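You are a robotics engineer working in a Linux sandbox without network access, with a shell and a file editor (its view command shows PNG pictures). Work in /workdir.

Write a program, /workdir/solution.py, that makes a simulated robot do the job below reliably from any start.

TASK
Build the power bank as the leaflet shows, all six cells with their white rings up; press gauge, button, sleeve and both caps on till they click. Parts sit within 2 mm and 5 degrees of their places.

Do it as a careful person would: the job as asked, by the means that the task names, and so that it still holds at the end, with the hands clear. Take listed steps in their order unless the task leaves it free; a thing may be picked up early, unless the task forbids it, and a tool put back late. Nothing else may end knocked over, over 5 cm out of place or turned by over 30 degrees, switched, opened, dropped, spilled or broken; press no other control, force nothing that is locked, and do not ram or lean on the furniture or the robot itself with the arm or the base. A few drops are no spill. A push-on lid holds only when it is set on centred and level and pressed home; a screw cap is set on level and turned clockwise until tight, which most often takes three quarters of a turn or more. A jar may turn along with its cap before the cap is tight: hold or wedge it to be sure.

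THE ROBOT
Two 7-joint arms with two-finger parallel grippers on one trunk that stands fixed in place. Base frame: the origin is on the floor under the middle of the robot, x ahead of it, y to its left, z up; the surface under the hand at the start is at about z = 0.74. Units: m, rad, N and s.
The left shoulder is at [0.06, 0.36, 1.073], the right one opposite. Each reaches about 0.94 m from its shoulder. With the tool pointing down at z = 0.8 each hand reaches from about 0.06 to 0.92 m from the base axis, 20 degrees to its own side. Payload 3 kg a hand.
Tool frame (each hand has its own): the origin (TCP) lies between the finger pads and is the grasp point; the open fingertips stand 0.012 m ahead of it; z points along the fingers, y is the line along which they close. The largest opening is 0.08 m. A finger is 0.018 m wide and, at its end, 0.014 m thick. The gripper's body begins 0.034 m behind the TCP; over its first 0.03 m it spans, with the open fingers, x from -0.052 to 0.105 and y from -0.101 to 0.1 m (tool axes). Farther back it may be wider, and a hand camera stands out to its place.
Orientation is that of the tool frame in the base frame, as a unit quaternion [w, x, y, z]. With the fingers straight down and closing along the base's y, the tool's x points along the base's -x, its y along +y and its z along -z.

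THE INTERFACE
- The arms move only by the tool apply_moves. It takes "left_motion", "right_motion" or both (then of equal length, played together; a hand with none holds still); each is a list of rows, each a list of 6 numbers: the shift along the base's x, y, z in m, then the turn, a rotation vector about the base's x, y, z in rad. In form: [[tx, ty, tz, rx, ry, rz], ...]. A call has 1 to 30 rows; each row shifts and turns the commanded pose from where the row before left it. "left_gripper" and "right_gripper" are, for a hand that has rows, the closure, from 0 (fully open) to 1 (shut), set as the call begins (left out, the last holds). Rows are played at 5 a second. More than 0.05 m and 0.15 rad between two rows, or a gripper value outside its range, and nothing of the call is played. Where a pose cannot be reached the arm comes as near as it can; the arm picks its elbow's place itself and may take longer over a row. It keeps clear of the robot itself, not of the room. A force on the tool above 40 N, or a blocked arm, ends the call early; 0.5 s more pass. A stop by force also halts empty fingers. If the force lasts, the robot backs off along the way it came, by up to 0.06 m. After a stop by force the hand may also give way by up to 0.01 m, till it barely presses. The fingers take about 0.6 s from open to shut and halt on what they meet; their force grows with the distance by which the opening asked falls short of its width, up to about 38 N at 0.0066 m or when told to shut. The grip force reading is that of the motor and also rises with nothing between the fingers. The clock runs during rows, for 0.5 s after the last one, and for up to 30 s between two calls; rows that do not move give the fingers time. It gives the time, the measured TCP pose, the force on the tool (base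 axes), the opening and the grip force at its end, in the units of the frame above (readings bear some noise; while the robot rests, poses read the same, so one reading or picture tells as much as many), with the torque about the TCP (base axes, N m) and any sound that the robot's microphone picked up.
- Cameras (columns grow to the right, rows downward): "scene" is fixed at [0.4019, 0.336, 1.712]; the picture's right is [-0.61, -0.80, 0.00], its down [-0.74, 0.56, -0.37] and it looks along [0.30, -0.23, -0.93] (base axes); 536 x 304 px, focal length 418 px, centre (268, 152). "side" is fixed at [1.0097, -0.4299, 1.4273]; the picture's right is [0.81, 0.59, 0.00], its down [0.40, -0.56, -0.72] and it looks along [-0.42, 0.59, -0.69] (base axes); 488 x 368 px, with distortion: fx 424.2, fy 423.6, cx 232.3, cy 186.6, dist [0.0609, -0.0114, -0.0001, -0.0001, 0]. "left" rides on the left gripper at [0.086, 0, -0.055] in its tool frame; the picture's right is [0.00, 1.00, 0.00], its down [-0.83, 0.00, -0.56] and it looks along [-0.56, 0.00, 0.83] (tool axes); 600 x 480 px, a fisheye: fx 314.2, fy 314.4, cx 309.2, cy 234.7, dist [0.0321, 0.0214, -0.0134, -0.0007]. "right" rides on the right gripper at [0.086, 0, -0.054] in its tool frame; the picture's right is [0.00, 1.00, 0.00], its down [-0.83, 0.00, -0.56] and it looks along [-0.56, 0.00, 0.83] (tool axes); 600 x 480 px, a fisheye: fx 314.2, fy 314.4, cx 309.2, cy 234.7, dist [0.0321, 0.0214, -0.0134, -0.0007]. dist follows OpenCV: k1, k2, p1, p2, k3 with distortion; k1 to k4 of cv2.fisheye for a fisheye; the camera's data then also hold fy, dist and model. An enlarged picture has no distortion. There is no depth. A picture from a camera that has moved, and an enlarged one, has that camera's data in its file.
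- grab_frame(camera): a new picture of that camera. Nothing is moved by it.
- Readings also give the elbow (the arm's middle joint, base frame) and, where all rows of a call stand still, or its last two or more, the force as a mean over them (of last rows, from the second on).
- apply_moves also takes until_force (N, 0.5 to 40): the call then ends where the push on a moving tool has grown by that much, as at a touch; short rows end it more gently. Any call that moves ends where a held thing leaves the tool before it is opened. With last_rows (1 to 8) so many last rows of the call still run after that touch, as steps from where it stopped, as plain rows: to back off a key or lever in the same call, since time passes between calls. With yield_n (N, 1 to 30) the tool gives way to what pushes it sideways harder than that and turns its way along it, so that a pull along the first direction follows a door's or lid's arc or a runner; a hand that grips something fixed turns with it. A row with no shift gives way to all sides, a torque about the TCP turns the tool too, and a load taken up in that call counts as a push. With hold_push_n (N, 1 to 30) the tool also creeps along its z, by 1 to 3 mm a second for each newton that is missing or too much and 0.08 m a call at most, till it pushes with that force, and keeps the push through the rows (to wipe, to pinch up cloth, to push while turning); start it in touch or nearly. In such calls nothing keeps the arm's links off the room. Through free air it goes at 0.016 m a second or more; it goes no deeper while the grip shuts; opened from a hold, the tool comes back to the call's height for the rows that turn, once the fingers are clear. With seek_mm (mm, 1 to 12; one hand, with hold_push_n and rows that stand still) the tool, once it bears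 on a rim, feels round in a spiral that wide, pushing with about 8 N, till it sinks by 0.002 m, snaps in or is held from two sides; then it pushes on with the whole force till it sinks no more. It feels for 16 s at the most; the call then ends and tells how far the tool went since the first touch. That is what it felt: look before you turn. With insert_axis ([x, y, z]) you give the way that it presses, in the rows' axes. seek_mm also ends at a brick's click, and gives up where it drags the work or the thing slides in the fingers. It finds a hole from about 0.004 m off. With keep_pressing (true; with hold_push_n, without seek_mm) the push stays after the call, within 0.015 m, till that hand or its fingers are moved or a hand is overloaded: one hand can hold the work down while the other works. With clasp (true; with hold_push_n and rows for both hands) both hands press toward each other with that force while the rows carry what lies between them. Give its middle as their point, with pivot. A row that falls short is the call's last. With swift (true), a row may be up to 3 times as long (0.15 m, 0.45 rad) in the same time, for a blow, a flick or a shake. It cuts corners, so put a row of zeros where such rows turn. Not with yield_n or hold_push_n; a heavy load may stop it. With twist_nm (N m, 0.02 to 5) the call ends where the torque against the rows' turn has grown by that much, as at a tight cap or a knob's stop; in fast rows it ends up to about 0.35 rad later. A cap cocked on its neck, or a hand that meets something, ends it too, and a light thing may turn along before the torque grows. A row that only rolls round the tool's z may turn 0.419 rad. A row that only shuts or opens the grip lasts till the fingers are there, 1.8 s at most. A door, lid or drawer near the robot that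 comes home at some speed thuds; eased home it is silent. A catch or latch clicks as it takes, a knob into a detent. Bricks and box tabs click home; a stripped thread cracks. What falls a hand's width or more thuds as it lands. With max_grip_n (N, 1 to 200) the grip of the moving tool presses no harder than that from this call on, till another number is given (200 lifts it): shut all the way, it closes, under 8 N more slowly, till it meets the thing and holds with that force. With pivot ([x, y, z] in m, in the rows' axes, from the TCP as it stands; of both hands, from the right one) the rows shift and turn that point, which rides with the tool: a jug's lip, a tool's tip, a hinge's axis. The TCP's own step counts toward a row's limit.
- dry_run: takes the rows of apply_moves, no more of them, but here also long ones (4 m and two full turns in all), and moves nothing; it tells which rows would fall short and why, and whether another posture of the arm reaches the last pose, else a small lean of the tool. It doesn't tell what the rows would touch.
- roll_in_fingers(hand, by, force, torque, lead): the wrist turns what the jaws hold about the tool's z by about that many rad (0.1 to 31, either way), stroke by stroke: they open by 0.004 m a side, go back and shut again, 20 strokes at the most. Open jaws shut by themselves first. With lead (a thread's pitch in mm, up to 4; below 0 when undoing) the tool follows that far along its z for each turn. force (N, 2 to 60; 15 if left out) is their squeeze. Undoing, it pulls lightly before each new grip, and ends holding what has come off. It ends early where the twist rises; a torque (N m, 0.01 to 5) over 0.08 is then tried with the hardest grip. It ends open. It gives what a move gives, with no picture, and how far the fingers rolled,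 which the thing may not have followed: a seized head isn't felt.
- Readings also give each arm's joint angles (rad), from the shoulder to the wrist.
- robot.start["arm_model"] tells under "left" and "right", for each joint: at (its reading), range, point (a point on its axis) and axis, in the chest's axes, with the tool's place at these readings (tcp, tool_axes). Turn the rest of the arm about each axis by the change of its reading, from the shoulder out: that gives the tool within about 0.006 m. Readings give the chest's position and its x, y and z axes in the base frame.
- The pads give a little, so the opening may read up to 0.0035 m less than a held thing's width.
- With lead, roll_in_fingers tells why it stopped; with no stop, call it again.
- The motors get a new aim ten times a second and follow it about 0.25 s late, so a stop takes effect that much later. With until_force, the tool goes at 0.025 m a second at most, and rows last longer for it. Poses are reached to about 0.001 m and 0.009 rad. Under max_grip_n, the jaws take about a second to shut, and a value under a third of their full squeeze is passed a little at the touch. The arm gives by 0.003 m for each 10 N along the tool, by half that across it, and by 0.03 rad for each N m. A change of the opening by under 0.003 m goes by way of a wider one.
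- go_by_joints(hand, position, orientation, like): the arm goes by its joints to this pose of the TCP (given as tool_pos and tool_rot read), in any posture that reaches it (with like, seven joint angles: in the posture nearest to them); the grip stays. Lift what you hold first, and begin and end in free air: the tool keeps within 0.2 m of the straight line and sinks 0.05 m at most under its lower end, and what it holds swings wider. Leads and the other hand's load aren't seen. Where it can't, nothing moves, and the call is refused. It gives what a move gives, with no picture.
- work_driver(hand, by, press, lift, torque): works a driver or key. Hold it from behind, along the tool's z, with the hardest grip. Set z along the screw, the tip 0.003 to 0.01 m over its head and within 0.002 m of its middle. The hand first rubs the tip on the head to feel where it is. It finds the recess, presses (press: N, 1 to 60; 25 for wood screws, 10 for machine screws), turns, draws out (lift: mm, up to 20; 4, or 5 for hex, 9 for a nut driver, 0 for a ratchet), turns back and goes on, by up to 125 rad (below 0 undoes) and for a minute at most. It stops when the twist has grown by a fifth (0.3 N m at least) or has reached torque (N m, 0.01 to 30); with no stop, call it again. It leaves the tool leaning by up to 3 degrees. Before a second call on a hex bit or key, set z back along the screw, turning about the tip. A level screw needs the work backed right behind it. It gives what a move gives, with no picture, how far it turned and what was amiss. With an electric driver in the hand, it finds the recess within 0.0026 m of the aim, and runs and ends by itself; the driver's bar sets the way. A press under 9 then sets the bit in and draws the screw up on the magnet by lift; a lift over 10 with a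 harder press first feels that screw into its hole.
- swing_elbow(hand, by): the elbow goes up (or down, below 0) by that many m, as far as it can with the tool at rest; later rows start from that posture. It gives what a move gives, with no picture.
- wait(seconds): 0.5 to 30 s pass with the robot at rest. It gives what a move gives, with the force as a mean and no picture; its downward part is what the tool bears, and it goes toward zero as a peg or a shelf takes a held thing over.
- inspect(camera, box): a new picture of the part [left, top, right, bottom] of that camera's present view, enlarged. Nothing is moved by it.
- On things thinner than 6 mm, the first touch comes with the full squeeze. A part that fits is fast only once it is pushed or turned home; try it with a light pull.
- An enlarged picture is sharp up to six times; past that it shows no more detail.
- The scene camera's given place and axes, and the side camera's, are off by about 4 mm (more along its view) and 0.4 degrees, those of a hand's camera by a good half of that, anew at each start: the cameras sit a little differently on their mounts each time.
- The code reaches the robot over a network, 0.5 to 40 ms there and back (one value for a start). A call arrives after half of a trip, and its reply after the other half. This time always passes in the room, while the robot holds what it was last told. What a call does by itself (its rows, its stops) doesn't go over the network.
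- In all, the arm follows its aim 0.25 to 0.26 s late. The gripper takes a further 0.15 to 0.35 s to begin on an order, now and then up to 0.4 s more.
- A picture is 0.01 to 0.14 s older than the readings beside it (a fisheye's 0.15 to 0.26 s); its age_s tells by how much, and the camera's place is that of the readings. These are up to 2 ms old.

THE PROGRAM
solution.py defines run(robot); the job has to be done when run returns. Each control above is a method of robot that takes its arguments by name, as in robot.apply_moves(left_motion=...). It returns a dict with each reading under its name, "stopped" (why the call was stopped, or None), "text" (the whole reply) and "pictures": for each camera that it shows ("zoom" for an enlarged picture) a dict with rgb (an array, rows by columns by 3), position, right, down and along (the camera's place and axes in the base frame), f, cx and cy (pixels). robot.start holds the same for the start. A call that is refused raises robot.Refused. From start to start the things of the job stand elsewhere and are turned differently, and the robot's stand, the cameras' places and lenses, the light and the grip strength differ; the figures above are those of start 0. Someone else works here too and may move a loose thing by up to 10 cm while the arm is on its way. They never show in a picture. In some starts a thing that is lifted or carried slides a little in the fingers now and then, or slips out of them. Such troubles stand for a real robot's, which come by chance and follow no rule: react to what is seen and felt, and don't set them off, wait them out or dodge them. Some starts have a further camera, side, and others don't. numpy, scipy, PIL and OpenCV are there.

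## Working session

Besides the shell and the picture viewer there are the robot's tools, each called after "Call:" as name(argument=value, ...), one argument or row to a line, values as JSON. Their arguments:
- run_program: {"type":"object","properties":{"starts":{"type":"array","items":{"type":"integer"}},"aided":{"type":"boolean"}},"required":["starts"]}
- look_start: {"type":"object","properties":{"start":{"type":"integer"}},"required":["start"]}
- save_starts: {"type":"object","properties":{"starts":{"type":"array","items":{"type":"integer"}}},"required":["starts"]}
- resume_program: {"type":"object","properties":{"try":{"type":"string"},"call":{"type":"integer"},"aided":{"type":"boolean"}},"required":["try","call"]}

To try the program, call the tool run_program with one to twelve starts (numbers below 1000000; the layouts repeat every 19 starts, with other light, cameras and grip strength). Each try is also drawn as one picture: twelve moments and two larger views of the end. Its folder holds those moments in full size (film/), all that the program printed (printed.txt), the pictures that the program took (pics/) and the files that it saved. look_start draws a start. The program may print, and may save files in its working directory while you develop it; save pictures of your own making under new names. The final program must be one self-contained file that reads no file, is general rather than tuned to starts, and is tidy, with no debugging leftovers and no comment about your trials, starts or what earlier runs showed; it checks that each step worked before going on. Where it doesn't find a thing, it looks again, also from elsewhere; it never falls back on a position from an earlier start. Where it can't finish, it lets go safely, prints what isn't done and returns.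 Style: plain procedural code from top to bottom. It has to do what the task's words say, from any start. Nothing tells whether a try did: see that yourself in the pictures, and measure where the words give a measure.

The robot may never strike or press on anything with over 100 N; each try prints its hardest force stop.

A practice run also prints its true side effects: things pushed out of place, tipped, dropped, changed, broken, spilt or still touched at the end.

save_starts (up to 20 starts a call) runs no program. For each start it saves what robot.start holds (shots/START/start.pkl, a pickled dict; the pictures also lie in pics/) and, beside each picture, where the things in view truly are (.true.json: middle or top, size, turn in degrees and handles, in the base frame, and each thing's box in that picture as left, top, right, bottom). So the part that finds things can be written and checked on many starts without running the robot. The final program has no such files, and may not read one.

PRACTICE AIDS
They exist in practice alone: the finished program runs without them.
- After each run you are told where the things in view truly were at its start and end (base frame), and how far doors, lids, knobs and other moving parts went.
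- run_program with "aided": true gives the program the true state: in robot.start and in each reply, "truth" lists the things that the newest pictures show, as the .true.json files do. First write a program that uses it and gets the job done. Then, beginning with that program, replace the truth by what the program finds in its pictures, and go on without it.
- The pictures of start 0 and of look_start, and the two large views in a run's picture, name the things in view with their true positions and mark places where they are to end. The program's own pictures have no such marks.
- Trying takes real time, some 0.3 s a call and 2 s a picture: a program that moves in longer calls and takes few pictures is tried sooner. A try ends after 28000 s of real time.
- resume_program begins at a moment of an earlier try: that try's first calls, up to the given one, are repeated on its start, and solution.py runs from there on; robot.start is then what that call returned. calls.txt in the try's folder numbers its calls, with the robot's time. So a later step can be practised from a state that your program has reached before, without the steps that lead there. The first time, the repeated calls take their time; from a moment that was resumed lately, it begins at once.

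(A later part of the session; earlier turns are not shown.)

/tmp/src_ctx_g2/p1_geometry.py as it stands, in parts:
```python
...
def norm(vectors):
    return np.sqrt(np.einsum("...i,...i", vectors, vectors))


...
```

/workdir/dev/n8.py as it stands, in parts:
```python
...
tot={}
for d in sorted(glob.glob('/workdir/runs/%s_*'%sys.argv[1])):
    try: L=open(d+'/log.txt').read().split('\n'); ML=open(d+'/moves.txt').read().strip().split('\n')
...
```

Call:
run_program(
  starts=[172,175,176,178,179,182,188,190,193,196,204,206],
)

```text
start 172: the program ran to its end; ended at 1255 s after 961 calls; force stops 0; side effects: none; picture: runs/040_start172/film.png
truly, at the start (base frame, m): case foot middle [0.61, 0.195, 0.745], turned 64.0 degrees; green contact board middle [0.785, 0.305, 0.755], turned -90.0 degrees; grey cell spacer middle [0.613, 0.535, 0.746], turned -130.0 degrees; red cell spacer middle [0.856, 0.51, 0.751], turned 104.0 degrees; round cell middle [0.554, 0.126, 0.772], turned -89.0 degrees; round cell middle [0.773, 0.231, 0.772], turned -156.0 degrees; round cell middle [0.715, 0.303, 0.777], turned 80.0 degrees; round cell middle [0.77, 0.55, 0.772], turned -80.0 degrees; round cell middle [0.934, 0.455, 0.772], turned 98.0 degrees; round cell middle [0.651, 0.29, 0.777], turned 54.0 degrees; yellow contact board middle [0.635, 0.095, 0.755], turned -90.0 degrees; blue power board middle [0.705, 0.225, 0.746], turned 111.0 degrees; charge gauge middle [0.687, -0.086, 0.75], turned 73.0 degrees; orange button middle [0.718, 0.114, 0.75], turned 162.0 degrees; case sleeve middle [0.914, -0.076, 0.78], turned 103.0 degrees; top cap middle [0.799, 0.127, 0.749], turned -18.0 degrees
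truly, at the end (base frame, m): case foot middle [0.731, 0.0, 0.75], turned -180.0 degrees; green contact board middle [0.731, -0.001, 0.75], turned 0.0 degrees; grey cell spacer middle [0.731, 0.0, 0.756], turned -180.0 degrees; red cell spacer middle [0.731, 0.0, 0.817], turned -180.0 degrees; round cell middle [0.721, 0.0, 0.784], turned -60.0 degrees; round cell middle [0.721, 0.021, 0.784], turned 120.0 degrees; round cell middle [0.742, 0.021, 0.784], turned 124.0 degrees; round cell middle [0.721, -0.021, 0.784], turned 168.0 degrees; round cell middle [0.742, -0.021, 0.784], turned 8.0 degrees; round cell middle [0.742, 0.0, 0.784], turned 65.0 degrees; yellow contact board middle [0.731, -0.001, 0.819], turned -180.0 degrees; blue power board middle [0.731, -0.001, 0.826], turned 0.0 degrees; charge gauge middle [0.731, -0.001, 0.826], turned 0.0 degrees; orange button middle [0.731, -0.024, 0.829], turned 115.0 degrees; case sleeve middle [0.731, 0.0, 0.789], turned 0.0 degrees; top cap middle [0.731, 0.0, 0.829], turned 0.0 degrees
Trouble with the foot: the foot swings in the fingers.
The foot is in place.
The green is in place.
The grey is in place.
Trouble with the cell: the cell is not between the fingers.
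The cell is in place.
The cell is in place.
The cell is in place.
The cell is in place.
The cell is in place.
The cell is in place.
The red is in place.
The yellow is in place.
The blue is in place.
The gauge is in place.
The button is in place.
Trouble with the sleeve: the sleeve is not between the fingers.
The sleeve is in place.
The top cap is in place.
The dust cap is in place.
The power bank is built.

start 175: the program ran to its end; ended at 1373 s after 997 calls; force stops 1, the hardest at 40 N; side effects: none; picture: runs/040_start175/film.png
truly, at the start (base frame, m): case foot middle [0.809, 0.166, 0.745], turned -89.0 degrees; green contact board middle [0.785, 0.255, 0.755], turned -90.0 degrees; grey cell spacer middle [0.786, 0.513, 0.746], turned 72.0 degrees; red cell spacer middle [0.709, 0.428, 0.753], turned -120.0 degrees; round cell middle [0.583, 0.507, 0.772], turned 124.0 degrees; round cell middle [0.648, 0.151, 0.772], turned 68.0 degrees; round cell middle [0.723, 0.307, 0.777], turned -12.0 degrees; round cell middle [0.587, 0.291, 0.777], turned -167.0 degrees; round cell middle [0.819, 0.41, 0.777], turned -74.0 degrees; round cell middle [0.934, 0.398, 0.772], turned -137.0 degrees; yellow contact board middle [0.651, 0.067, 0.755], turned -92.0 degrees; blue power board middle [0.632, -0.116, 0.76], turned 11.0 degrees; charge gauge middle [0.78, 0.016, 0.75], turned -111.0 degrees; orange button middle [0.83, -0.087, 0.75], turned -22.0 degrees; case sleeve middle [0.716, -0.194, 0.78], turned 180.0 degrees; top cap middle [0.595, -0.107, 0.747], turned -133.0 degrees
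truly, at the end (base frame, m): case foot middle [0.729, -0.056, 0.75], turned -136.0 degrees; green contact board middle [0.728, -0.056, 0.75], turned -135.0 degrees; grey cell spacer middle [0.729, -0.057, 0.756], turned 44.0 degrees; red cell spacer middle [0.728, -0.057, 0.817], turned -136.0 degrees; round cell middle [0.721, -0.064, 0.784], turned 151.0 degrees; round cell middle [0.706, -0.049, 0.784], turned 34.0 degrees; round cell middle [0.736, -0.05, 0.784], turned 36.0 degrees; round cell middle [0.736, -0.079, 0.784], turned 103.0 degrees; round cell middle [0.721, -0.035, 0.784], turned -175.0 degrees; round cell middle [0.751, -0.065, 0.784], turned 37.0 degrees; yellow contact board middle [0.728, -0.057, 0.819], turned -136.0 degrees; blue power board middle [0.728, -0.057, 0.826], turned 44.0 degrees; charge gauge middle [0.728, -0.057, 0.826], turned -136.0 degrees; orange button middle [0.744, -0.073, 0.829], turned -134.0 degrees; case sleeve middle [0.729, -0.056, 0.789], turned 44.0 degrees; top cap middle [0.729, -0.056, 0.829], turned 45.0 degrees
The foot is in place.
The green is in place.
The grey is in place.
The cell is in place.
The cell is in place.
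The cell is in place.
The cell is in place.
The cell is in place.
The cell is in place.
The red is in place.
The yellow is in place.
The blue is in place.
The gauge is in place.
Trouble with the button: the fingers missed the button.
Trouble with the button: the button doesn't sit right.
The button is in place.
The sleeve is in place.
The top cap is in place.
The dust cap is in place.
The power bank is built.

start 176: the program ran to its end; ended at 1351 s after 997 calls; force stops 1, the hardest at 40 N; side effects: none; picture: runs/040_start176/film.png
truly, at the start (base frame, m): case foot middle [0.684, 0.165, 0.745], turned -75.0 degrees; green contact board middle [0.785, 0.255, 0.755], turned -90.0 degrees; grey cell spacer middle [0.754, 0.349, 0.751], turned 39.0 degrees; red cell spacer middle [0.845, 0.41, 0.752], turned 0.0 degrees; round cell middle [0.808, 0.116, 0.772], turned 37.0 degrees; round cell middle [0.64, 0.265, 0.777], turned 51.0 degrees; round cell middle [0.606, 0.164, 0.772], turned -166.0 degrees; round cell middle [0.72, 0.25, 0.777], turned -23.0 degrees; round cell middle [0.794, 0.175, 0.772], turned -61.0 degrees; round cell middle [0.73, 0.473, 0.772], turned -17.0 degrees; yellow contact board middle [0.636, 0.045, 0.755], turned -90.0 degrees; blue power board middle [0.582, 0.068, 0.756], turned -130.0 degrees; charge gauge middle [0.692, 0.105, 0.745], turned 166.0 degrees; orange button middle [0.596, -0.2, 0.745], turned 11.0 degrees; case sleeve middle [0.787, -0.176, 0.783], turned 86.0 degrees; top cap middle [0.765, -0.035, 0.749], turned -123.0 degrees
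truly, at the end (base frame, m): case foot middle [0.684, -0.099, 0.75], turned -59.0 degrees; green contact board middle [0.684, -0.099, 0.75], turned -60.0 degrees; grey cell spacer middle [0.684, -0.099, 0.756], turned -59.0 degrees; red cell spacer middle [0.684, -0.098, 0.817], turned -60.0 degrees; round cell middle [0.672, -0.118, 0.784], turned -51.0 degrees; round cell middle [0.697, -0.079, 0.784], turned 87.0 degrees; round cell middle [0.679, -0.089, 0.784], turned 160.0 degrees; round cell middle [0.661, -0.1, 0.784], turned 116.0 degrees; round cell middle [0.708, -0.097, 0.784], turned -60.0 degrees; round cell middle [0.69, -0.107, 0.784], turned -91.0 degrees; yellow contact board middle [0.684, -0.098, 0.819], turned -60.0 degrees; blue power board middle [0.684, -0.098, 0.826], turned 120.0 degrees; charge gauge middle [0.684, -0.098, 0.826], turned -60.0 degrees; orange button middle [0.704, -0.087, 0.829], turned 27.0 degrees; case sleeve middle [0.684, -0.099, 0.789], turned 121.0 degrees; top cap middle [0.684, -0.099, 0.829], turned 120.0 degrees
The foot is in place.
Trouble with the green: the green is not between the fingers.
The green is in place.
The grey is in place.
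The cell is in place.
The cell is in place.
The cell is in place.
Trouble with the cell: the cell is not between the fingers.
The cell is in place.
The cell is in place.
The cell is in place.
The red is in place.
The yellow is in place.
The blue is in place.
The gauge is in place.
The button is in place.
The sleeve is in place.
The top cap is in place.
The dust cap is in place.
The power bank is built.

start 178: the program ran to its end; ended at 1893 s after 1295 calls; force stops 0; side effects: none; picture: runs/040_start178/film.png
truly, at the start (base frame, m): case foot middle [0.747, 0.168, 0.745], turned -99.0 degrees; green contact board middle [0.785, 0.255, 0.755], turned -90.0 degrees; grey cell spacer middle [0.756, 0.336, 0.751], turned -145.0 degrees; red cell spacer middle [0.734, 0.504, 0.748], turned 91.0 degrees; round cell middle [0.786, 0.432, 0.777], turned 75.0 degrees; round cell middle [0.724, 0.234, 0.777], turned -10.0 degrees; round cell middle [0.602, 0.475, 0.772], turned -120.0 degrees; round cell middle [0.605, 0.22, 0.777], turned 34.0 degrees; round cell middle [0.873, 0.398, 0.772], turned 15.0 degrees; round cell middle [0.665, 0.218, 0.777], turned 21.0 degrees; yellow contact board middle [0.635, 0.045, 0.755], turned -90.0 degrees; blue power board middle [0.628, 0.118, 0.756], turned -47.0 degrees; charge gauge middle [0.552, 0.1, 0.745], turned -119.0 degrees; case sleeve middle [0.712, -0.183, 0.783], turned 20.0 degrees; top cap middle [0.644, 0.113, 0.747], turned 161.0 degrees; dust cap middle [0.816, 0.123, 0.749], turned 51.0 degrees
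truly, at the end (base frame, m): case foot middle [0.734, -0.048, 0.75], turned 45.0 degrees; green contact board middle [0.734, -0.049, 0.75], turned -135.0 degrees; grey cell spacer middle [0.733, -0.048, 0.756], turned -135.0 degrees; red cell spacer middle [0.734, -0.048, 0.817], turned 44.0 degrees; round cell middle [0.727, -0.026, 0.784], turned -14.0 degrees; round cell middle [0.711, -0.041, 0.784], turned -41.0 degrees; round cell middle [0.741, -0.071, 0.784], turned 139.0 degrees; round cell middle [0.741, -0.041, 0.784], turned 95.0 degrees; round cell middle [0.755, -0.056, 0.784], turned -42.0 degrees; round cell middle [0.726, -0.056, 0.784], turned 79.0 degrees; yellow contact board middle [0.734, -0.048, 0.819], turned -135.0 degrees; blue power board middle [0.734, -0.048, 0.826], turned -135.0 degrees; charge gauge middle [0.734, -0.048, 0.827], turned -135.0 degrees; orange button middle [0.718, -0.032, 0.83], turned 38.0 degrees; case sleeve middle [0.734, -0.048, 0.789], turned 45.0 degrees; top cap middle [0.734, -0.048, 0.829], turned -135.0 degrees
The foot is in place.
Trouble with the green: the green is not between the fingers.
The green is in place.
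The grey is in place.
The cell is in place.
Trouble with the cell: the cell is not between the fingers.
The cell is in place.
The cell is in place.
Trouble with the cell: the cell is not between the fingers.
The cell is in place.
The cell is in place.
The cell is in place.
The red is in place.
The yellow is in place.
The blue is in place.
The gauge is in place.
Trouble with the button: the fingers missed the button.
The button is in place.
Trouble with the sleeve: the sleeve is not between the fingers.
The sleeve is in place.
The top cap is in place.
The dust cap is in place.
The power bank is built.

start 179: the program ran to its end; ended at 986 s after 751 calls; force stops 0; side effects: none; picture: runs/040_start179/film.png
truly, at the start (base frame, m): case foot middle [0.806, 0.15, 0.745], turned 109.0 degrees; green contact board middle [0.785, 0.255, 0.755], turned -90.0 degrees; grey cell spacer middle [0.737, 0.323, 0.751], turned -85.0 degrees; red cell spacer middle [0.79, 0.519, 0.748], turned 9.0 degrees; round cell middle [0.669, 0.435, 0.777], turned 19.0 degrees; round cell middle [0.721, 0.228, 0.777], turned 61.0 degrees; round cell middle [0.787, 0.399, 0.777], turned -69.0 degrees; round cell middle [0.696, 0.189, 0.772], turned -97.0 degrees; round cell middle [0.627, 0.51, 0.772], turned 19.0 degrees; round cell middle [0.574, 0.14, 0.772], turned -155.0 degrees; yellow contact board middle [0.622, 0.04, 0.755], turned -88.0 degrees; blue power board middle [0.64, 0.143, 0.746], turned -167.0 degrees; charge gauge middle [0.594, -0.213, 0.745], turned -62.0 degrees; orange button middle [0.584, 0.181, 0.745], turned 123.0 degrees; case sleeve middle [0.751, -0.214, 0.78], turned 75.0 degrees; top cap middle [0.701, -0.086, 0.749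], turned -35.0 degrees
truly, at the end (base frame, m): case foot middle [0.615, -0.102, 0.75], turned -15.0 degrees; green contact board middle [0.614, -0.102, 0.75], turned -15.0 degrees; grey cell spacer middle [0.615, -0.102, 0.756], turned 165.0 degrees; red cell spacer middle [0.615, -0.102, 0.817], turned 165.0 degrees; round cell middle [0.61, -0.079, 0.784], turned -86.0 degrees; round cell middle [0.6, -0.12, 0.784], turned -39.0 degrees; round cell middle [0.62, -0.125, 0.784], turned -127.0 degrees; round cell middle [0.63, -0.085, 0.784], turned -50.0 degrees; round cell middle [0.605, -0.099, 0.784], turned -6.0 degrees; round cell middle [0.625, -0.105, 0.784], turned -142.0 degrees; yellow contact board middle [0.615, -0.102, 0.819], turned -15.0 degrees; blue power board middle [0.615, -0.102, 0.826], turned 166.0 degrees; charge gauge middle [0.615, -0.102, 0.826], turned -15.0 degrees; orange button middle [0.621, -0.079, 0.829], turned 150.0 degrees; case sleeve middle [0.615, -0.102, 0.789], turned 165.0 degrees; top cap middle [0.614, -0.102, 0.829], turned 165.0 degrees
The foot is in place.
The green is in place.
The grey is in place.
The cell is in place.
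The cell is in place.
The cell is in place.
The cell is in place.
The cell is in place.
The cell is in place.
The red is in place.
The yellow is in place.
The blue is in place.
The gauge is in place.
The button is in place.
The sleeve is in place.
The top cap is in place.
The dust cap is in place.
The power bank is built.

start 182: the program ran to its end; ended at 1139 s after 862 calls; force stops 1, the hardest at 40 N; side effects: none; picture: runs/040_start182/film.png
truly, at the start (base frame, m): case foot middle [0.71, 0.161, 0.745], turned 49.0 degrees; green contact board middle [0.784, 0.269, 0.755], turned -91.0 degrees; grey cell spacer middle [0.6, 0.465, 0.75], turned -29.0 degrees; red cell spacer middle [0.831, 0.426, 0.753], turned -112.0 degrees; round cell middle [0.693, 0.457, 0.777], turned 60.0 degrees; round cell middle [0.55, 0.297, 0.772], turned 177.0 degrees; round cell middle [0.646, 0.361, 0.777], turned -115.0 degrees; round cell middle [0.794, 0.52, 0.772], turned 87.0 degrees; round cell middle [0.678, 0.246, 0.777], turned -104.0 degrees; round cell middle [0.753, 0.368, 0.777], turned 118.0 degrees; yellow contact board middle [0.635, 0.045, 0.755], turned -90.0 degrees; blue power board middle [0.611, 0.199, 0.749], turned -148.0 degrees; charge gauge middle [0.753, -0.194, 0.745], turned -45.0 degrees; orange button middle [0.759, -0.135, 0.75], turned -108.0 degrees; case sleeve middle [0.756, -0.059, 0.785], turned -76.0 degrees; top cap middle [0.78, 0.04, 0.749], turned -90.0 degrees
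truly, at the end (base frame, m): case foot middle [0.692, 0.146, 0.745], turned 60.0 degrees; green contact board middle [0.692, 0.147, 0.745], turned 61.0 degrees; grey cell spacer middle [0.692, 0.147, 0.751], turned 60.0 degrees; red cell spacer middle [0.692, 0.147, 0.812], turned -120.0 degrees; round cell middle [0.698, 0.156, 0.779], turned 111.0 degrees; round cell middle [0.679, 0.166, 0.779], turned 150.0 degrees; round cell middle [0.716, 0.145, 0.779], turned -148.0 degrees; round cell middle [0.669, 0.148, 0.779], turned 95.0 degrees; round cell middle [0.705, 0.127, 0.779], turned -166.0 degrees; round cell middle [0.687, 0.138, 0.779], turned -179.0 degrees; yellow contact board middle [0.692, 0.146, 0.814], turned 60.0 degrees; blue power board middle [0.692, 0.147, 0.821], turned 60.0 degrees; charge gauge middle [0.692, 0.147, 0.822], turned 60.0 degrees; orange button middle [0.712, 0.135, 0.825], turned -124.0 degrees; case sleeve middle [0.692, 0.147, 0.784], turned -120.0 degrees; top cap middle [0.692, 0.147, 0.824], turned 60.0 degrees
The foot is in place.
The green is in place.
The grey is in place.
The cell is in place.
The cell is in place.
The cell is in place.
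The cell is in place.
The cell is in place.
Trouble with the cell: the cell is not between the fingers.
The cell is in place.
The red is in place.
The yellow is in place.
The blue is in place.
The gauge is in place.
The button is in place.
The sleeve is in place.
The top cap is in place.
The dust cap is in place.
The power bank is built.

start 188: the program ran to its end; ended at 1060 s after 764 calls; force stops 1, the hardest at 40 N; side effects: none; picture: runs/040_start188/film.png
truly, at the start (base frame, m): case foot middle [0.731, 0.241, 0.745], turned -91.0 degrees; green contact board middle [0.797, 0.379, 0.755], turned -87.0 degrees; grey cell spacer middle [0.746, 0.549, 0.751], turned 137.0 degrees; red cell spacer middle [0.596, 0.576, 0.751], turned -87.0 degrees; round cell middle [0.666, 0.271, 0.772], turned 4.0 degrees; round cell middle [0.718, 0.338, 0.777], turned -168.0 degrees; round cell middle [0.601, 0.231, 0.772], turned -25.0 degrees; round cell middle [0.654, 0.351, 0.777], turned 108.0 degrees; round cell middle [0.673, 0.621, 0.772], turned -89.0 degrees; round cell middle [0.772, 0.304, 0.772], turned 2.0 degrees; yellow contact board middle [0.635, 0.145, 0.755], turned -90.0 degrees; blue power board middle [0.648, 0.12, 0.761], turned 147.0 degrees; charge gauge middle [0.813, 0.292, 0.745], turned 128.0 degrees; orange button middle [0.669, 0.236, 0.745], turned 127.0 degrees; case sleeve middle [0.593, -0.102, 0.78], turned 139.0 degrees; top cap middle [0.778, -0.104, 0.744], turned -90.0 degrees
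truly, at the end (base frame, m): case foot middle [0.709, 0.013, 0.75], turned -119.0 degrees; green contact board middle [0.709, 0.013, 0.75], turned -119.0 degrees; grey cell spacer middle [0.71, 0.013, 0.756], turned -119.0 degrees; red cell spacer middle [0.71, 0.013, 0.817], turned -119.0 degrees; round cell middle [0.686, 0.014, 0.784], turned 22.0 degrees; round cell middle [0.705, 0.004, 0.784], turned -107.0 degrees; round cell middle [0.697, 0.032, 0.784], turned -37.0 degrees; round cell middle [0.715, 0.022, 0.784], turned 168.0 degrees; round cell middle [0.733, 0.012, 0.784], turned -136.0 degrees; round cell middle [0.723, -0.006, 0.784], turned -63.0 degrees; yellow contact board middle [0.71, 0.013, 0.819], turned -119.0 degrees; blue power board middle [0.709, 0.013, 0.826], turned 60.0 degrees; charge gauge middle [0.709, 0.013, 0.827], turned 60.0 degrees; orange button middle [0.729, 0.002, 0.829], turned 107.0 degrees; case sleeve middle [0.71, 0.013, 0.789], turned 61.0 degrees; top cap middle [0.71, 0.013, 0.829], turned 61.0 degrees
The foot is in place.
The green is in place.
The grey is in place.
The cell is in place.
The cell is in place.
The cell is in place.
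The cell is in place.
The cell is in place.
The cell is in place.
The red is in place.
The yellow is in place.
The blue is in place.
The gauge is in place.
The button is in place.
The sleeve is in place.
The top cap is in place.
Trouble with the dust cap: the dust cap has moved.
The dust cap is in place.
The power bank is built.

start 190: the program ran to its end; ended at 1103 s after 794 calls; force stops 0; side effects: none; picture: runs/040_start190/film.png
truly, at the start (base frame, m): case foot middle [0.766, 0.156, 0.745], turned -105.0 degrees; green contact board middle [0.785, 0.255, 0.755], turned -90.0 degrees; grey cell spacer middle [0.662, 0.203, 0.75], turned 123.0 degrees; red cell spacer middle [0.839, 0.408, 0.753], turned -96.0 degrees; round cell middle [0.836, 0.164, 0.772], turned 121.0 degrees; round cell middle [0.804, 0.336, 0.777], turned 125.0 degrees; round cell middle [0.867, 0.334, 0.769], turned 69.0 degrees; round cell middle [0.678, 0.477, 0.772], turned -52.0 degrees; round cell middle [0.618, 0.431, 0.777], turned 89.0 degrees; round cell middle [0.636, 0.134, 0.772], turned -62.0 degrees; yellow contact board middle [0.625, 0.052, 0.755], turned -90.0 degrees; blue power board middle [0.587, -0.125, 0.751], turned 158.0 degrees; charge gauge middle [0.742, -0.187, 0.745], turned -71.0 degrees; orange button middle [0.687, -0.184, 0.745], turned 44.0 degrees; case sleeve middle [0.816, 0.068, 0.784], turned 4.0 degrees; top cap middle [0.832, -0.111, 0.748], turned 77.0 degrees
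truly, at the end (base frame, m): case foot middle [0.671, -0.092, 0.75], turned -119.0 degrees; green contact board middle [0.671, -0.092, 0.75], turned 61.0 degrees; grey cell spacer middle [0.67, -0.092, 0.756], turned 61.0 degrees; red cell spacer middle [0.67, -0.092, 0.817], turned -119.0 degrees; round cell middle [0.693, -0.092, 0.784], turned -40.0 degrees; round cell middle [0.675, -0.083, 0.784], turned 2.0 degrees; round cell middle [0.647, -0.091, 0.784], turned -46.0 degrees; round cell middle [0.657, -0.072, 0.784], turned -132.0 degrees; round cell middle [0.684, -0.111, 0.784], turned 48.0 degrees; round cell middle [0.665, -0.101, 0.784], turned -165.0 degrees; yellow contact board middle [0.67, -0.092, 0.819], turned -119.0 degrees; blue power board middle [0.67, -0.091, 0.826], turned 61.0 degrees; charge gauge middle [0.67, -0.091, 0.827], turned -119.0 degrees; orange button middle [0.69, -0.102, 0.83], turned -43.0 degrees; case sleeve middle [0.671, -0.092, 0.789], turned 61.0 degrees; top cap middle [0.671, -0.092, 0.829], turned 61.0 degrees
The foot is in place.
The green is in place.
The grey is in place.
The cell is in place.
The cell is in place.
The cell is in place.
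The cell is in place.
The cell is in place.
The cell is in place.
The red is in place.
The yellow is in place.
The blue is in place.
The gauge is in place.
The button is in place.
The sleeve is in place.
The top cap is in place.
The dust cap is in place.
The power bank is built.

start 193: the program ran to its end; ended at 1001 s after 725 calls; force stops 0; side effects: none; picture: runs/040_start193/film.png
truly, at the start (base frame, m): case foot middle [0.797, 0.149, 0.745], turned -100.0 degrees; green contact board middle [0.785, 0.255, 0.755], turned -90.0 degrees; grey cell spacer middle [0.762, 0.465, 0.749], turned -174.0 degrees; red cell spacer middle [0.585, 0.481, 0.751], turned -146.0 degrees; round cell middle [0.684, 0.154, 0.772], turned -135.0 degrees; round cell middle [0.557, 0.239, 0.772], turned 45.0 degrees; round cell middle [0.883, 0.452, 0.772], turned -125.0 degrees; round cell middle [0.606, 0.198, 0.772], turned -43.0 degrees; round cell middle [0.553, 0.34, 0.772], turned -92.0 degrees; round cell middle [0.707, 0.495, 0.772], turned -25.0 degrees; yellow contact board middle [0.635, 0.045, 0.755], turned -90.0 degrees; blue power board middle [0.788, -0.124, 0.76], turned 125.0 degrees; charge gauge middle [0.724, -0.155, 0.748], turned 47.0 degrees; orange button middle [0.55, -0.044, 0.745], turned 123.0 degrees; case sleeve middle [0.612, 0.128, 0.78], turned 176.0 degrees; top cap middle [0.62, -0.111, 0.749], turned 125.0 degrees
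truly, at the end (base frame, m): case foot middle [0.731, -0.049, 0.75], turned -121.0 degrees; green contact board middle [0.731, -0.049, 0.75], turned -121.0 degrees; grey cell spacer middle [0.731, -0.049, 0.756], turned 59.0 degrees; red cell spacer middle [0.731, -0.048, 0.817], turned -121.0 degrees; round cell middle [0.744, -0.068, 0.784], turned -64.0 degrees; round cell middle [0.726, -0.058, 0.784], turned 60.0 degrees; round cell middle [0.708, -0.047, 0.784], turned -132.0 degrees; round cell middle [0.755, -0.05, 0.784], turned 161.0 degrees; round cell middle [0.737, -0.04, 0.784], turned 148.0 degrees; round cell middle [0.719, -0.029, 0.784], turned -63.0 degrees; yellow contact board middle [0.731, -0.048, 0.819], turned -121.0 degrees; blue power board middle [0.731, -0.049, 0.826], turned 59.0 degrees; charge gauge middle [0.731, -0.049, 0.826], turned 59.0 degrees; orange button middle [0.751, -0.06, 0.829], turned 57.0 degrees; case sleeve middle [0.731, -0.049, 0.789], turned 59.0 degrees; top cap middle [0.731, -0.049, 0.829], turned 59.0 degrees
The foot is in place.
The green is in place.
The grey is in place.
The cell is in place.
The cell is in place.
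The cell is in place.
The cell is in place.
The cell is in place.
The cell is in place.
The red is in place.
The yellow is in place.
The blue is in place.
The gauge is in place.
The button is in place.
The sleeve is in place.
The top cap is in place.
The dust cap is in place.
The power bank is built.

start 196: the program ran to its end; ended at 1495 s after 1047 calls; force stops 0; side effects: none; picture: runs/040_start196/film.png
truly, at the start (base frame, m): case foot middle [0.758, 0.145, 0.745], turned -113.0 degrees; green contact board middle [0.785, 0.255, 0.755], turned -90.0 degrees; grey cell spacer middle [0.785, 0.332, 0.751], turned -90.0 degrees; red cell spacer middle [0.807, 0.436, 0.753], turned 77.0 degrees; round cell middle [0.553, 0.367, 0.772], turned -81.0 degrees; round cell middle [0.683, 0.503, 0.772], turned -15.0 degrees; round cell middle [0.615, 0.168, 0.772], turned -178.0 degrees; round cell middle [0.683, 0.119, 0.772], turned -121.0 degrees; round cell middle [0.715, 0.485, 0.749], turned 174.0 degrees; round cell middle [0.723, 0.345, 0.777], turned 140.0 degrees; yellow contact board middle [0.635, 0.045, 0.755], turned -90.0 degrees; blue power board middle [0.635, 0.033, 0.761], turned 18.0 degrees; charge gauge middle [0.856, -0.005, 0.746], turned 66.0 degrees; orange button middle [0.571, -0.076, 0.745], turned -115.0 degrees; case sleeve middle [0.862, -0.16, 0.783], turned 76.0 degrees; top cap middle [0.759, -0.04, 0.749], turned -141.0 degrees
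truly, at the end (base frame, m): case foot middle [0.678, -0.096, 0.75], turned -120.0 degrees; green contact board middle [0.677, -0.096, 0.75], turned -120.0 degrees; grey cell spacer middle [0.677, -0.096, 0.756], turned 60.0 degrees; red cell spacer middle [0.678, -0.096, 0.817], turned 60.0 degrees; round cell middle [0.701, -0.098, 0.784], turned -62.0 degrees; round cell middle [0.672, -0.105, 0.784], turned -149.0 degrees; round cell middle [0.69, -0.115, 0.784], turned 104.0 degrees; round cell middle [0.654, -0.095, 0.784], turned -130.0 degrees; round cell middle [0.683, -0.087, 0.784], turned 139.0 degrees; round cell middle [0.665, -0.076, 0.784], turned 69.0 degrees; yellow contact board middle [0.678, -0.096, 0.819], turned -120.0 degrees; blue power board middle [0.677, -0.095, 0.826], turned 60.0 degrees; charge gauge middle [0.677, -0.095, 0.827], turned 59.0 degrees; orange button middle [0.697, -0.107, 0.829], turned -171.0 degrees; case sleeve middle [0.678, -0.096, 0.789], turned 60.0 degrees; top cap middle [0.678, -0.096, 0.829], turned 60.0 degrees
Trouble with the foot: the foot has moved.
The foot is in place.
The green is in place.
The grey is in place.
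The cell is in place.
The cell is in place.
The cell is in place.
The cell is in place.
The cell is in place.
The cell is in place.
The red is in place.
The yellow is in place.
The blue is in place.
Trouble with the gauge: something is in the way of the gauge.
While clearing the hands: something is in the way of the gauge.
While clearing the hands: something is in the way of the gauge.
The gauge is in place.
The button is in place.
The sleeve is in place.
The top cap is in place.
Trouble with the dust cap: the dust cap has slid in the fingers.
The dust cap is in place.
The power bank is built.

start 204: the program ran to its end; ended at 1086 s after 786 calls; force stops 0; side effects: none; picture: runs/040_start204/film.png
truly, at the start (base frame, m): case foot middle [0.746, 0.221, 0.745], turned -86.0 degrees; green contact board middle [0.785, 0.305, 0.755], turned -90.0 degrees; grey cell spacer middle [0.605, 0.533, 0.748], turned -137.0 degrees; red cell spacer middle [0.578, 0.315, 0.753], turned -3.0 degrees; round cell middle [0.617, 0.18, 0.772], turned -168.0 degrees; round cell middle [0.695, 0.403, 0.777], turned 85.0 degrees; round cell middle [0.754, 0.526, 0.772], turned -15.0 degrees; round cell middle [0.806, 0.554, 0.772], turned -179.0 degrees; round cell middle [0.819, 0.408, 0.777], turned -49.0 degrees; round cell middle [0.822, 0.175, 0.772], turned -9.0 degrees; yellow contact board middle [0.635, 0.095, 0.755], turned -90.0 degrees; blue power board middle [0.808, -0.038, 0.758], turned -131.0 degrees; charge gauge middle [0.77, 0.145, 0.748], turned -87.0 degrees; case sleeve middle [0.803, 0.059, 0.785], turned 103.0 degrees; top cap middle [0.824, -0.124, 0.746], turned 66.0 degrees; dust cap middle [0.636, -0.09, 0.753],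 turned 66.0 degrees
truly, at the end (base frame, m): case foot middle [0.713, -0.032, 0.75], turned -90.0 degrees; green contact board middle [0.713, -0.031, 0.75], turned -90.0 degrees; grey cell spacer middle [0.713, -0.032, 0.756], turned -90.0 degrees; red cell spacer middle [0.713, -0.032, 0.817], turned -89.0 degrees; round cell middle [0.713, -0.021, 0.784], turned 116.0 degrees; round cell middle [0.692, -0.042, 0.784], turned 74.0 degrees; round cell middle [0.713, -0.042, 0.784], turned -121.0 degrees; round cell middle [0.692, -0.022, 0.784], turned 116.0 degrees; round cell middle [0.734, -0.042, 0.784], turned -51.0 degrees; round cell middle [0.733, -0.021, 0.784], turned -123.0 degrees; yellow contact board middle [0.712, -0.031, 0.819], turned -89.0 degrees; blue power board middle [0.712, -0.031, 0.826], turned 91.0 degrees; charge gauge middle [0.712, -0.031, 0.826], turned 91.0 degrees; orange button middle [0.735, -0.031, 0.829], turned -34.0 degrees; case sleeve middle [0.713, -0.032, 0.789], turned 90.0 degrees; top cap middle [0.713, -0.031, 0.829], turned 91.0 degrees
The foot is in place.
The green is in place.
The grey is in place.
The cell is in place.
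The cell is in place.
The cell is in place.
The cell is in place.
The cell is in place.
The cell is in place.
The red is in place.
The yellow is in place.
The blue is in place.
The gauge is in place.
Trouble with the button: the button was not found.
The button is in place.
The sleeve is in place.
The top cap is in place.
The dust cap is in place.
The power bank is built.

start 206: the program ran to its end; ended at 1204 s after 839 calls; force stops 0; side effects: none; picture: runs/040_start206/film.png
truly, at the start (base frame, m): case foot middle [0.803, 0.163, 0.745], turned 69.0 degrees; green contact board middle [0.785, 0.255, 0.755], turned -90.0 degrees; grey cell spacer middle [0.744, 0.508, 0.746], turned -170.0 degrees; red cell spacer middle [0.921, 0.437, 0.748], turned 150.0 degrees; round cell middle [0.71, 0.33, 0.777], turned -21.0 degrees; round cell middle [0.624, 0.362, 0.777], turned -29.0 degrees; round cell middle [0.873, 0.376, 0.749], turned 109.0 degrees; round cell middle [0.829, 0.31, 0.777], turned -16.0 degrees; round cell middle [0.727, 0.389, 0.777], turned 104.0 degrees; round cell middle [0.664, 0.237, 0.777], turned 146.0 degrees; yellow contact board middle [0.635, 0.045, 0.755], turned -90.0 degrees; blue power board middle [0.75, 0.068, 0.757], turned -88.0 degrees; charge gauge middle [0.722, -0.199, 0.745], turned 87.0 degrees; orange button middle [0.562, 0.028, 0.745], turned 146.0 degrees; case sleeve middle [0.666, 0.159, 0.78], turned 80.0 degrees; top cap middle [0.739, 0.025, 0.749], turned -144.0 degrees
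truly, at the end (base frame, m): case foot middle [0.681, -0.093, 0.75], turned 62.0 degrees; green contact board middle [0.681, -0.093, 0.75], turned -118.0 degrees; grey cell spacer middle [0.681, -0.093, 0.756], turned 62.0 degrees; red cell spacer middle [0.681, -0.093, 0.817], turned 62.0 degrees; round cell middle [0.676, -0.102, 0.784], turned -135.0 degrees; round cell middle [0.686, -0.083, 0.784], turned -144.0 degrees; round cell middle [0.657, -0.092, 0.784], turned -175.0 degrees; round cell middle [0.694, -0.112, 0.784], turned -90.0 degrees; round cell middle [0.668, -0.073, 0.784], turned 75.0 degrees; round cell middle [0.705, -0.093, 0.784], turned 118.0 degrees; yellow contact board middle [0.681, -0.092, 0.819], turned -119.0 degrees; blue power board middle [0.681, -0.092, 0.826], turned 61.0 degrees; charge gauge middle [0.681, -0.092, 0.826], turned 61.0 degrees; orange button middle [0.701, -0.103, 0.829], turned 104.0 degrees; case sleeve middle [0.681, -0.093, 0.789], turned 62.0 degrees; top cap middle [0.681, -0.093, 0.829], turned 61.0 degrees
The foot is in place.
The green is in place.
The grey is in place.
The cell is in place.
The cell is in place.
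The cell is in place.
The cell is in place.
The cell is in place.
The cell is in place.
The red is in place.
The yellow is in place.
The blue is in place.
The gauge is in place.
The button is in place.
The sleeve is in place.
The top cap is in place.
The dust cap is in place.
The power bank is built.
```

```bash
cd /workdir; cp solution.py /tmp/final_v1.py; cp -r src /tmp/src_v1; ls runs/040_start172; head -3 runs/040_start172/printed.txt; tail -3 runs/040_start172/calls.txt | cut -c1-250; ls runs/040_start172/pics | tail -4; f=$(ls runs/040_start172/pics/*.json | tail -1); cat $f | head -c 700; ls runs/040_start172/film; grep -c snap runs/040_start172/calls.txt
```

```text
calls.txt
film
film.png
pics
printed.txt
solution.py
Trouble with the foot: the foot swings in the fingers.
The foot is in place.
The green is in place.
959 1250.7 s apply_moves
960 1250.8 s inspect
961 1255.4 s apply_moves
988_zoom.json
988_zoom.png
992_zoom.json
992_zoom.png
{"position": [0.7303, 0.1121, 0.9167], "right": [1.0, -0.0066, -0.0004], "down": [-0.0053, -0.8277, 0.5611], "along": [-0.0041, -0.5611, -0.8277], "f": 1032.2, "cx": 298.7, "cy": 23.8, "age_s": 0.195}00_0s.png
01_39s.png
02_95s.png
03_133s.png
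04_193s.png
05_298s.png
06_417s.png
07_640s.png
08_750s.png
09_877s.png
10_1081s.png
11_1255s.png
0
```

```bash
cd /workdir; cat > dev/verify.py <<'EOF'
# usage: verify.py BATCH  -> pics/v_cells.png, pics/v_end.png, pics/v_boards.png
import sys,glob,json,os,cv2,numpy as np
def load(f):
    m=json.load(open(f)); m['f0']=f[:-5]+'.png'; return m
def proj(m,p):
    d=np.array(p)-m['position']; z=d@m['along']; return np.array([m['cx']+m['f']*(d@m['right'])/z, m['cy']+m['f']*(d@m['down'])/z]),z
def crop(m,p,r,S=300,im=None):
    im=cv2.imread(m['f0']) if im is None else im; c,z=proj(m,p); s=S/2/(m['f']*r/z)
    return cv2.warpAffine(im,np.array([[s,0,S/2-s*c[0]],[0,s,S/2-s*c[1]]]),(S,S),flags=cv2.INTER_AREA)
def hit(m,z):
    from PIL import Image
    w,h=Image.open(m['f0']).size
    ray=np.array(m['along'])+np.array(m['right'])*(w/2-m['cx'])/m['f']+np.array(m['down'])*(h/2-m['cy'])/m['f']
    return (np.array(m['position'])+ray*(z-m['position'][2])/ray[2])[:2]
def share(im,lo,hi):
    h=cv2.cvtColor(im,cv2.COLOR_BGR2HSV); H=h[...,0].astype(int); return np.mean((((H-lo)%180)<=(hi-lo)%180)&(h[...,1]>120)&(h[...,2]>40))
out={k:[] for k in('cells','end','green','yellow')}
for r in sorted(glob.glob('/workdir/runs/%s_*'%sys.argv[1]),key=lambda r:int(r.split('start')[1])):
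    ms=[load(f) for f in sorted(glob.glob(r+'/pics/*_zoom.json'),key=lambda f:int(os.path.basename(f).split('_')[0]))]
    st=r.split('start')[1]; x,y,z=json.load(open('/tmp/feet.json'))[st]; z-=0.005
    def tag(k,im):
        im=(255*(im/255.)**0.75).astype(np.uint8); cv2.putText(im,st,(4,18),0,0.6,(0,255,255),2); out[k].append(im)
    near=lambda m,h:np.linalg.norm(hit(m,z+h)-[x,y])<0.035
    tag('end',crop(ms[-2] if near(ms[-2],0.09) else ms[-1],[x,y,z+0.09],0.047))
    c=[(m,crop(m,[x,y,z+0.07],0.022,40)) for m in ms if near(m,0.06) and m['position'][2]<1.04]
    i=next(i for i,(m,im) in enumerate(c) if share(im,172,8)>0.3)
    m=next(m for m,im in c[:i][::-1] if share(crop(m,[x,y,z+0.07],0.04,40),172,8)<0.02); tag('cells',crop(m,[x,y,z+0.07],0.042))
    ys=[m for m,im in c[i:] if share(im,14,35)>0.3]; tag('yellow',crop(ys[-1],[x,y,z+0.074],0.045,150))
    gs=[m for m in ms if near(m,0.005) and m['position'][2]<1.04 and share(crop(m,[x,y,z+0.005],0.022,40),50,85)>0.4]
    gs=[m for m in gs if ms.index(m)<ms.index(c[i][0])]
    tag('green',crop(gs[-1],[x,y,z+0.005],0.045,150) if gs else np.zeros((150,150,3),np.uint8))
def mont(L,n): 
    L=L+[L[0]*0]*(-len(L)%n); return np.vstack([np.hstack(L[i:i+n]) for i in range(0,len(L),n)])
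cv2.imwrite('/workdir/pics/v_cells.png',mont(out['cells'],4)); cv2.imwrite('/workdir/pics/v_end.png',mont(out['end'],4)); cv2.imwrite('/workdir/pics/v_boards.png',mont(out['green']+out['yellow'],6))
EOF
cat > /tmp/feet.json <<'EOF'
{"172":[0.731,0.0,0.75],"175":[0.729,-0.056,0.75],"176":[0.684,-0.099,0.75],"178":[0.734,-0.048,0.75],"179":[0.615,-0.102,0.75],"182":[0.692,0.146,0.745],"188":[0.709,0.013,0.75],"190":[0.671,-0.092,0.75],"193":[0.731,-0.049,0.75],"196":[0.678,-0.096,0.75],"204":[0.713,-0.032,0.75],"206":[0.681,-0.093,0.75]}
EOF
python3 dev/verify.py 040
```

```text
(no output)
```

View /workdir/pics/v_cells.png

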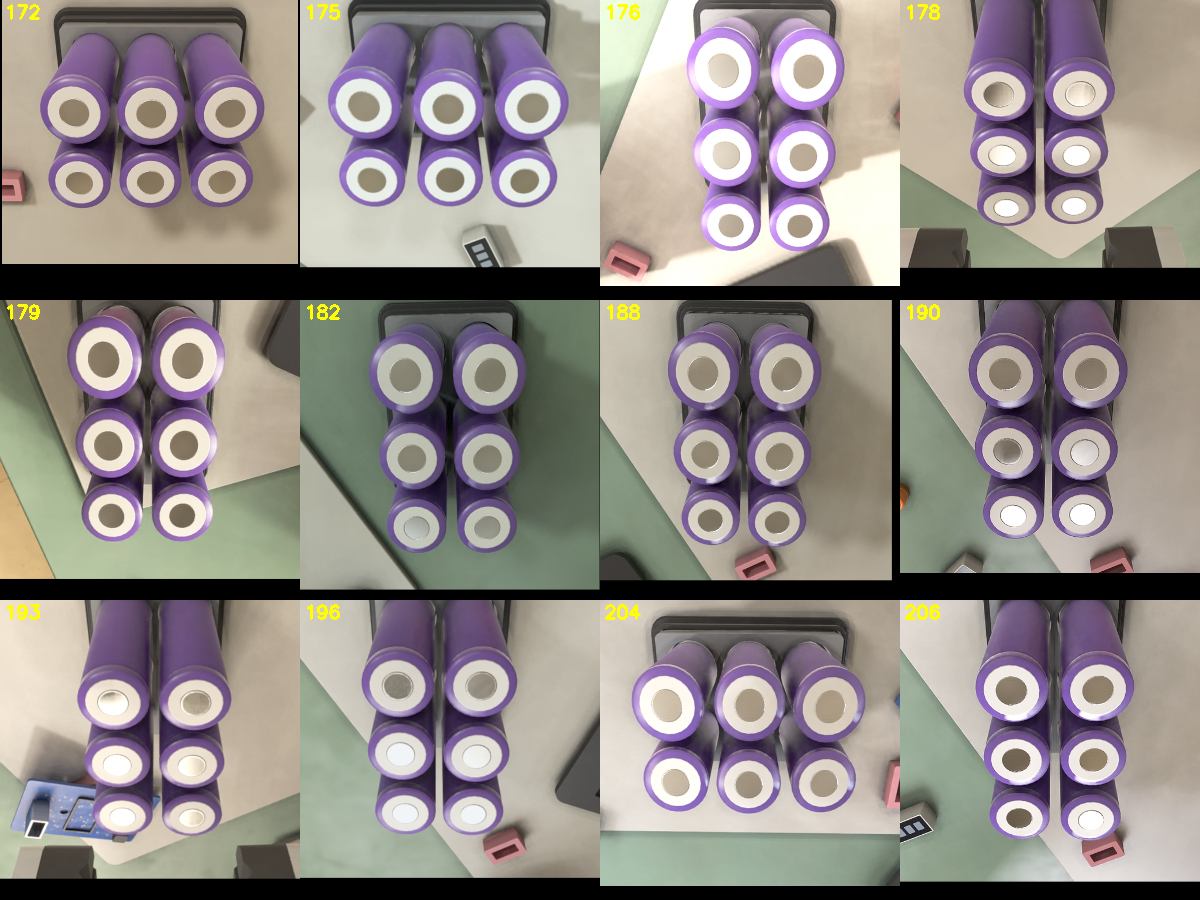

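View /workdir/pics/v_end.png

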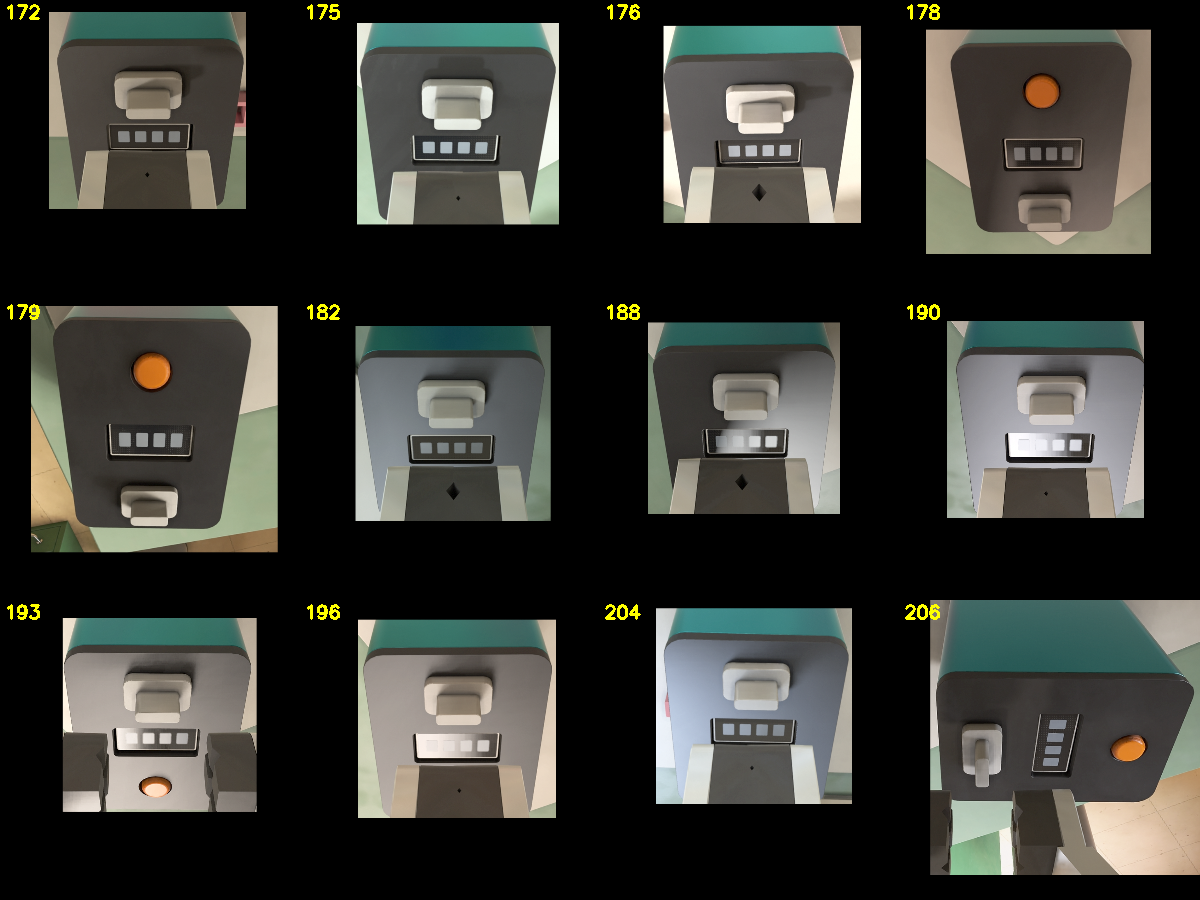

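View /workdir/pics/v_boards.png

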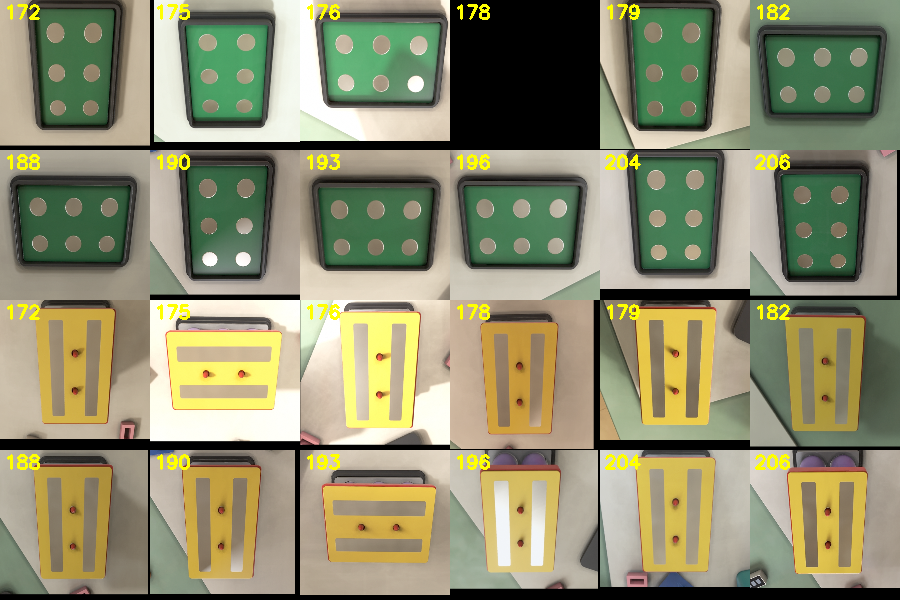

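```bash
cd /workdir; sed -i 's/(h\[...,1\]>120)/(h[...,1]>(60 if lo==35 else 120))/; s/,50,85)>0.4\]/,35,85)>0.4]/' dev/verify.py; python3 dev/verify.py 040; python3 -c "
import cv2; im=cv2.imread('/workdir/pics/v_boards.png'); cv2.imwrite('/workdir/pics/m.png',cv2.resize(im[:150,450:600],None,fx=2,fy=2))"
```

```text
(no output)
```

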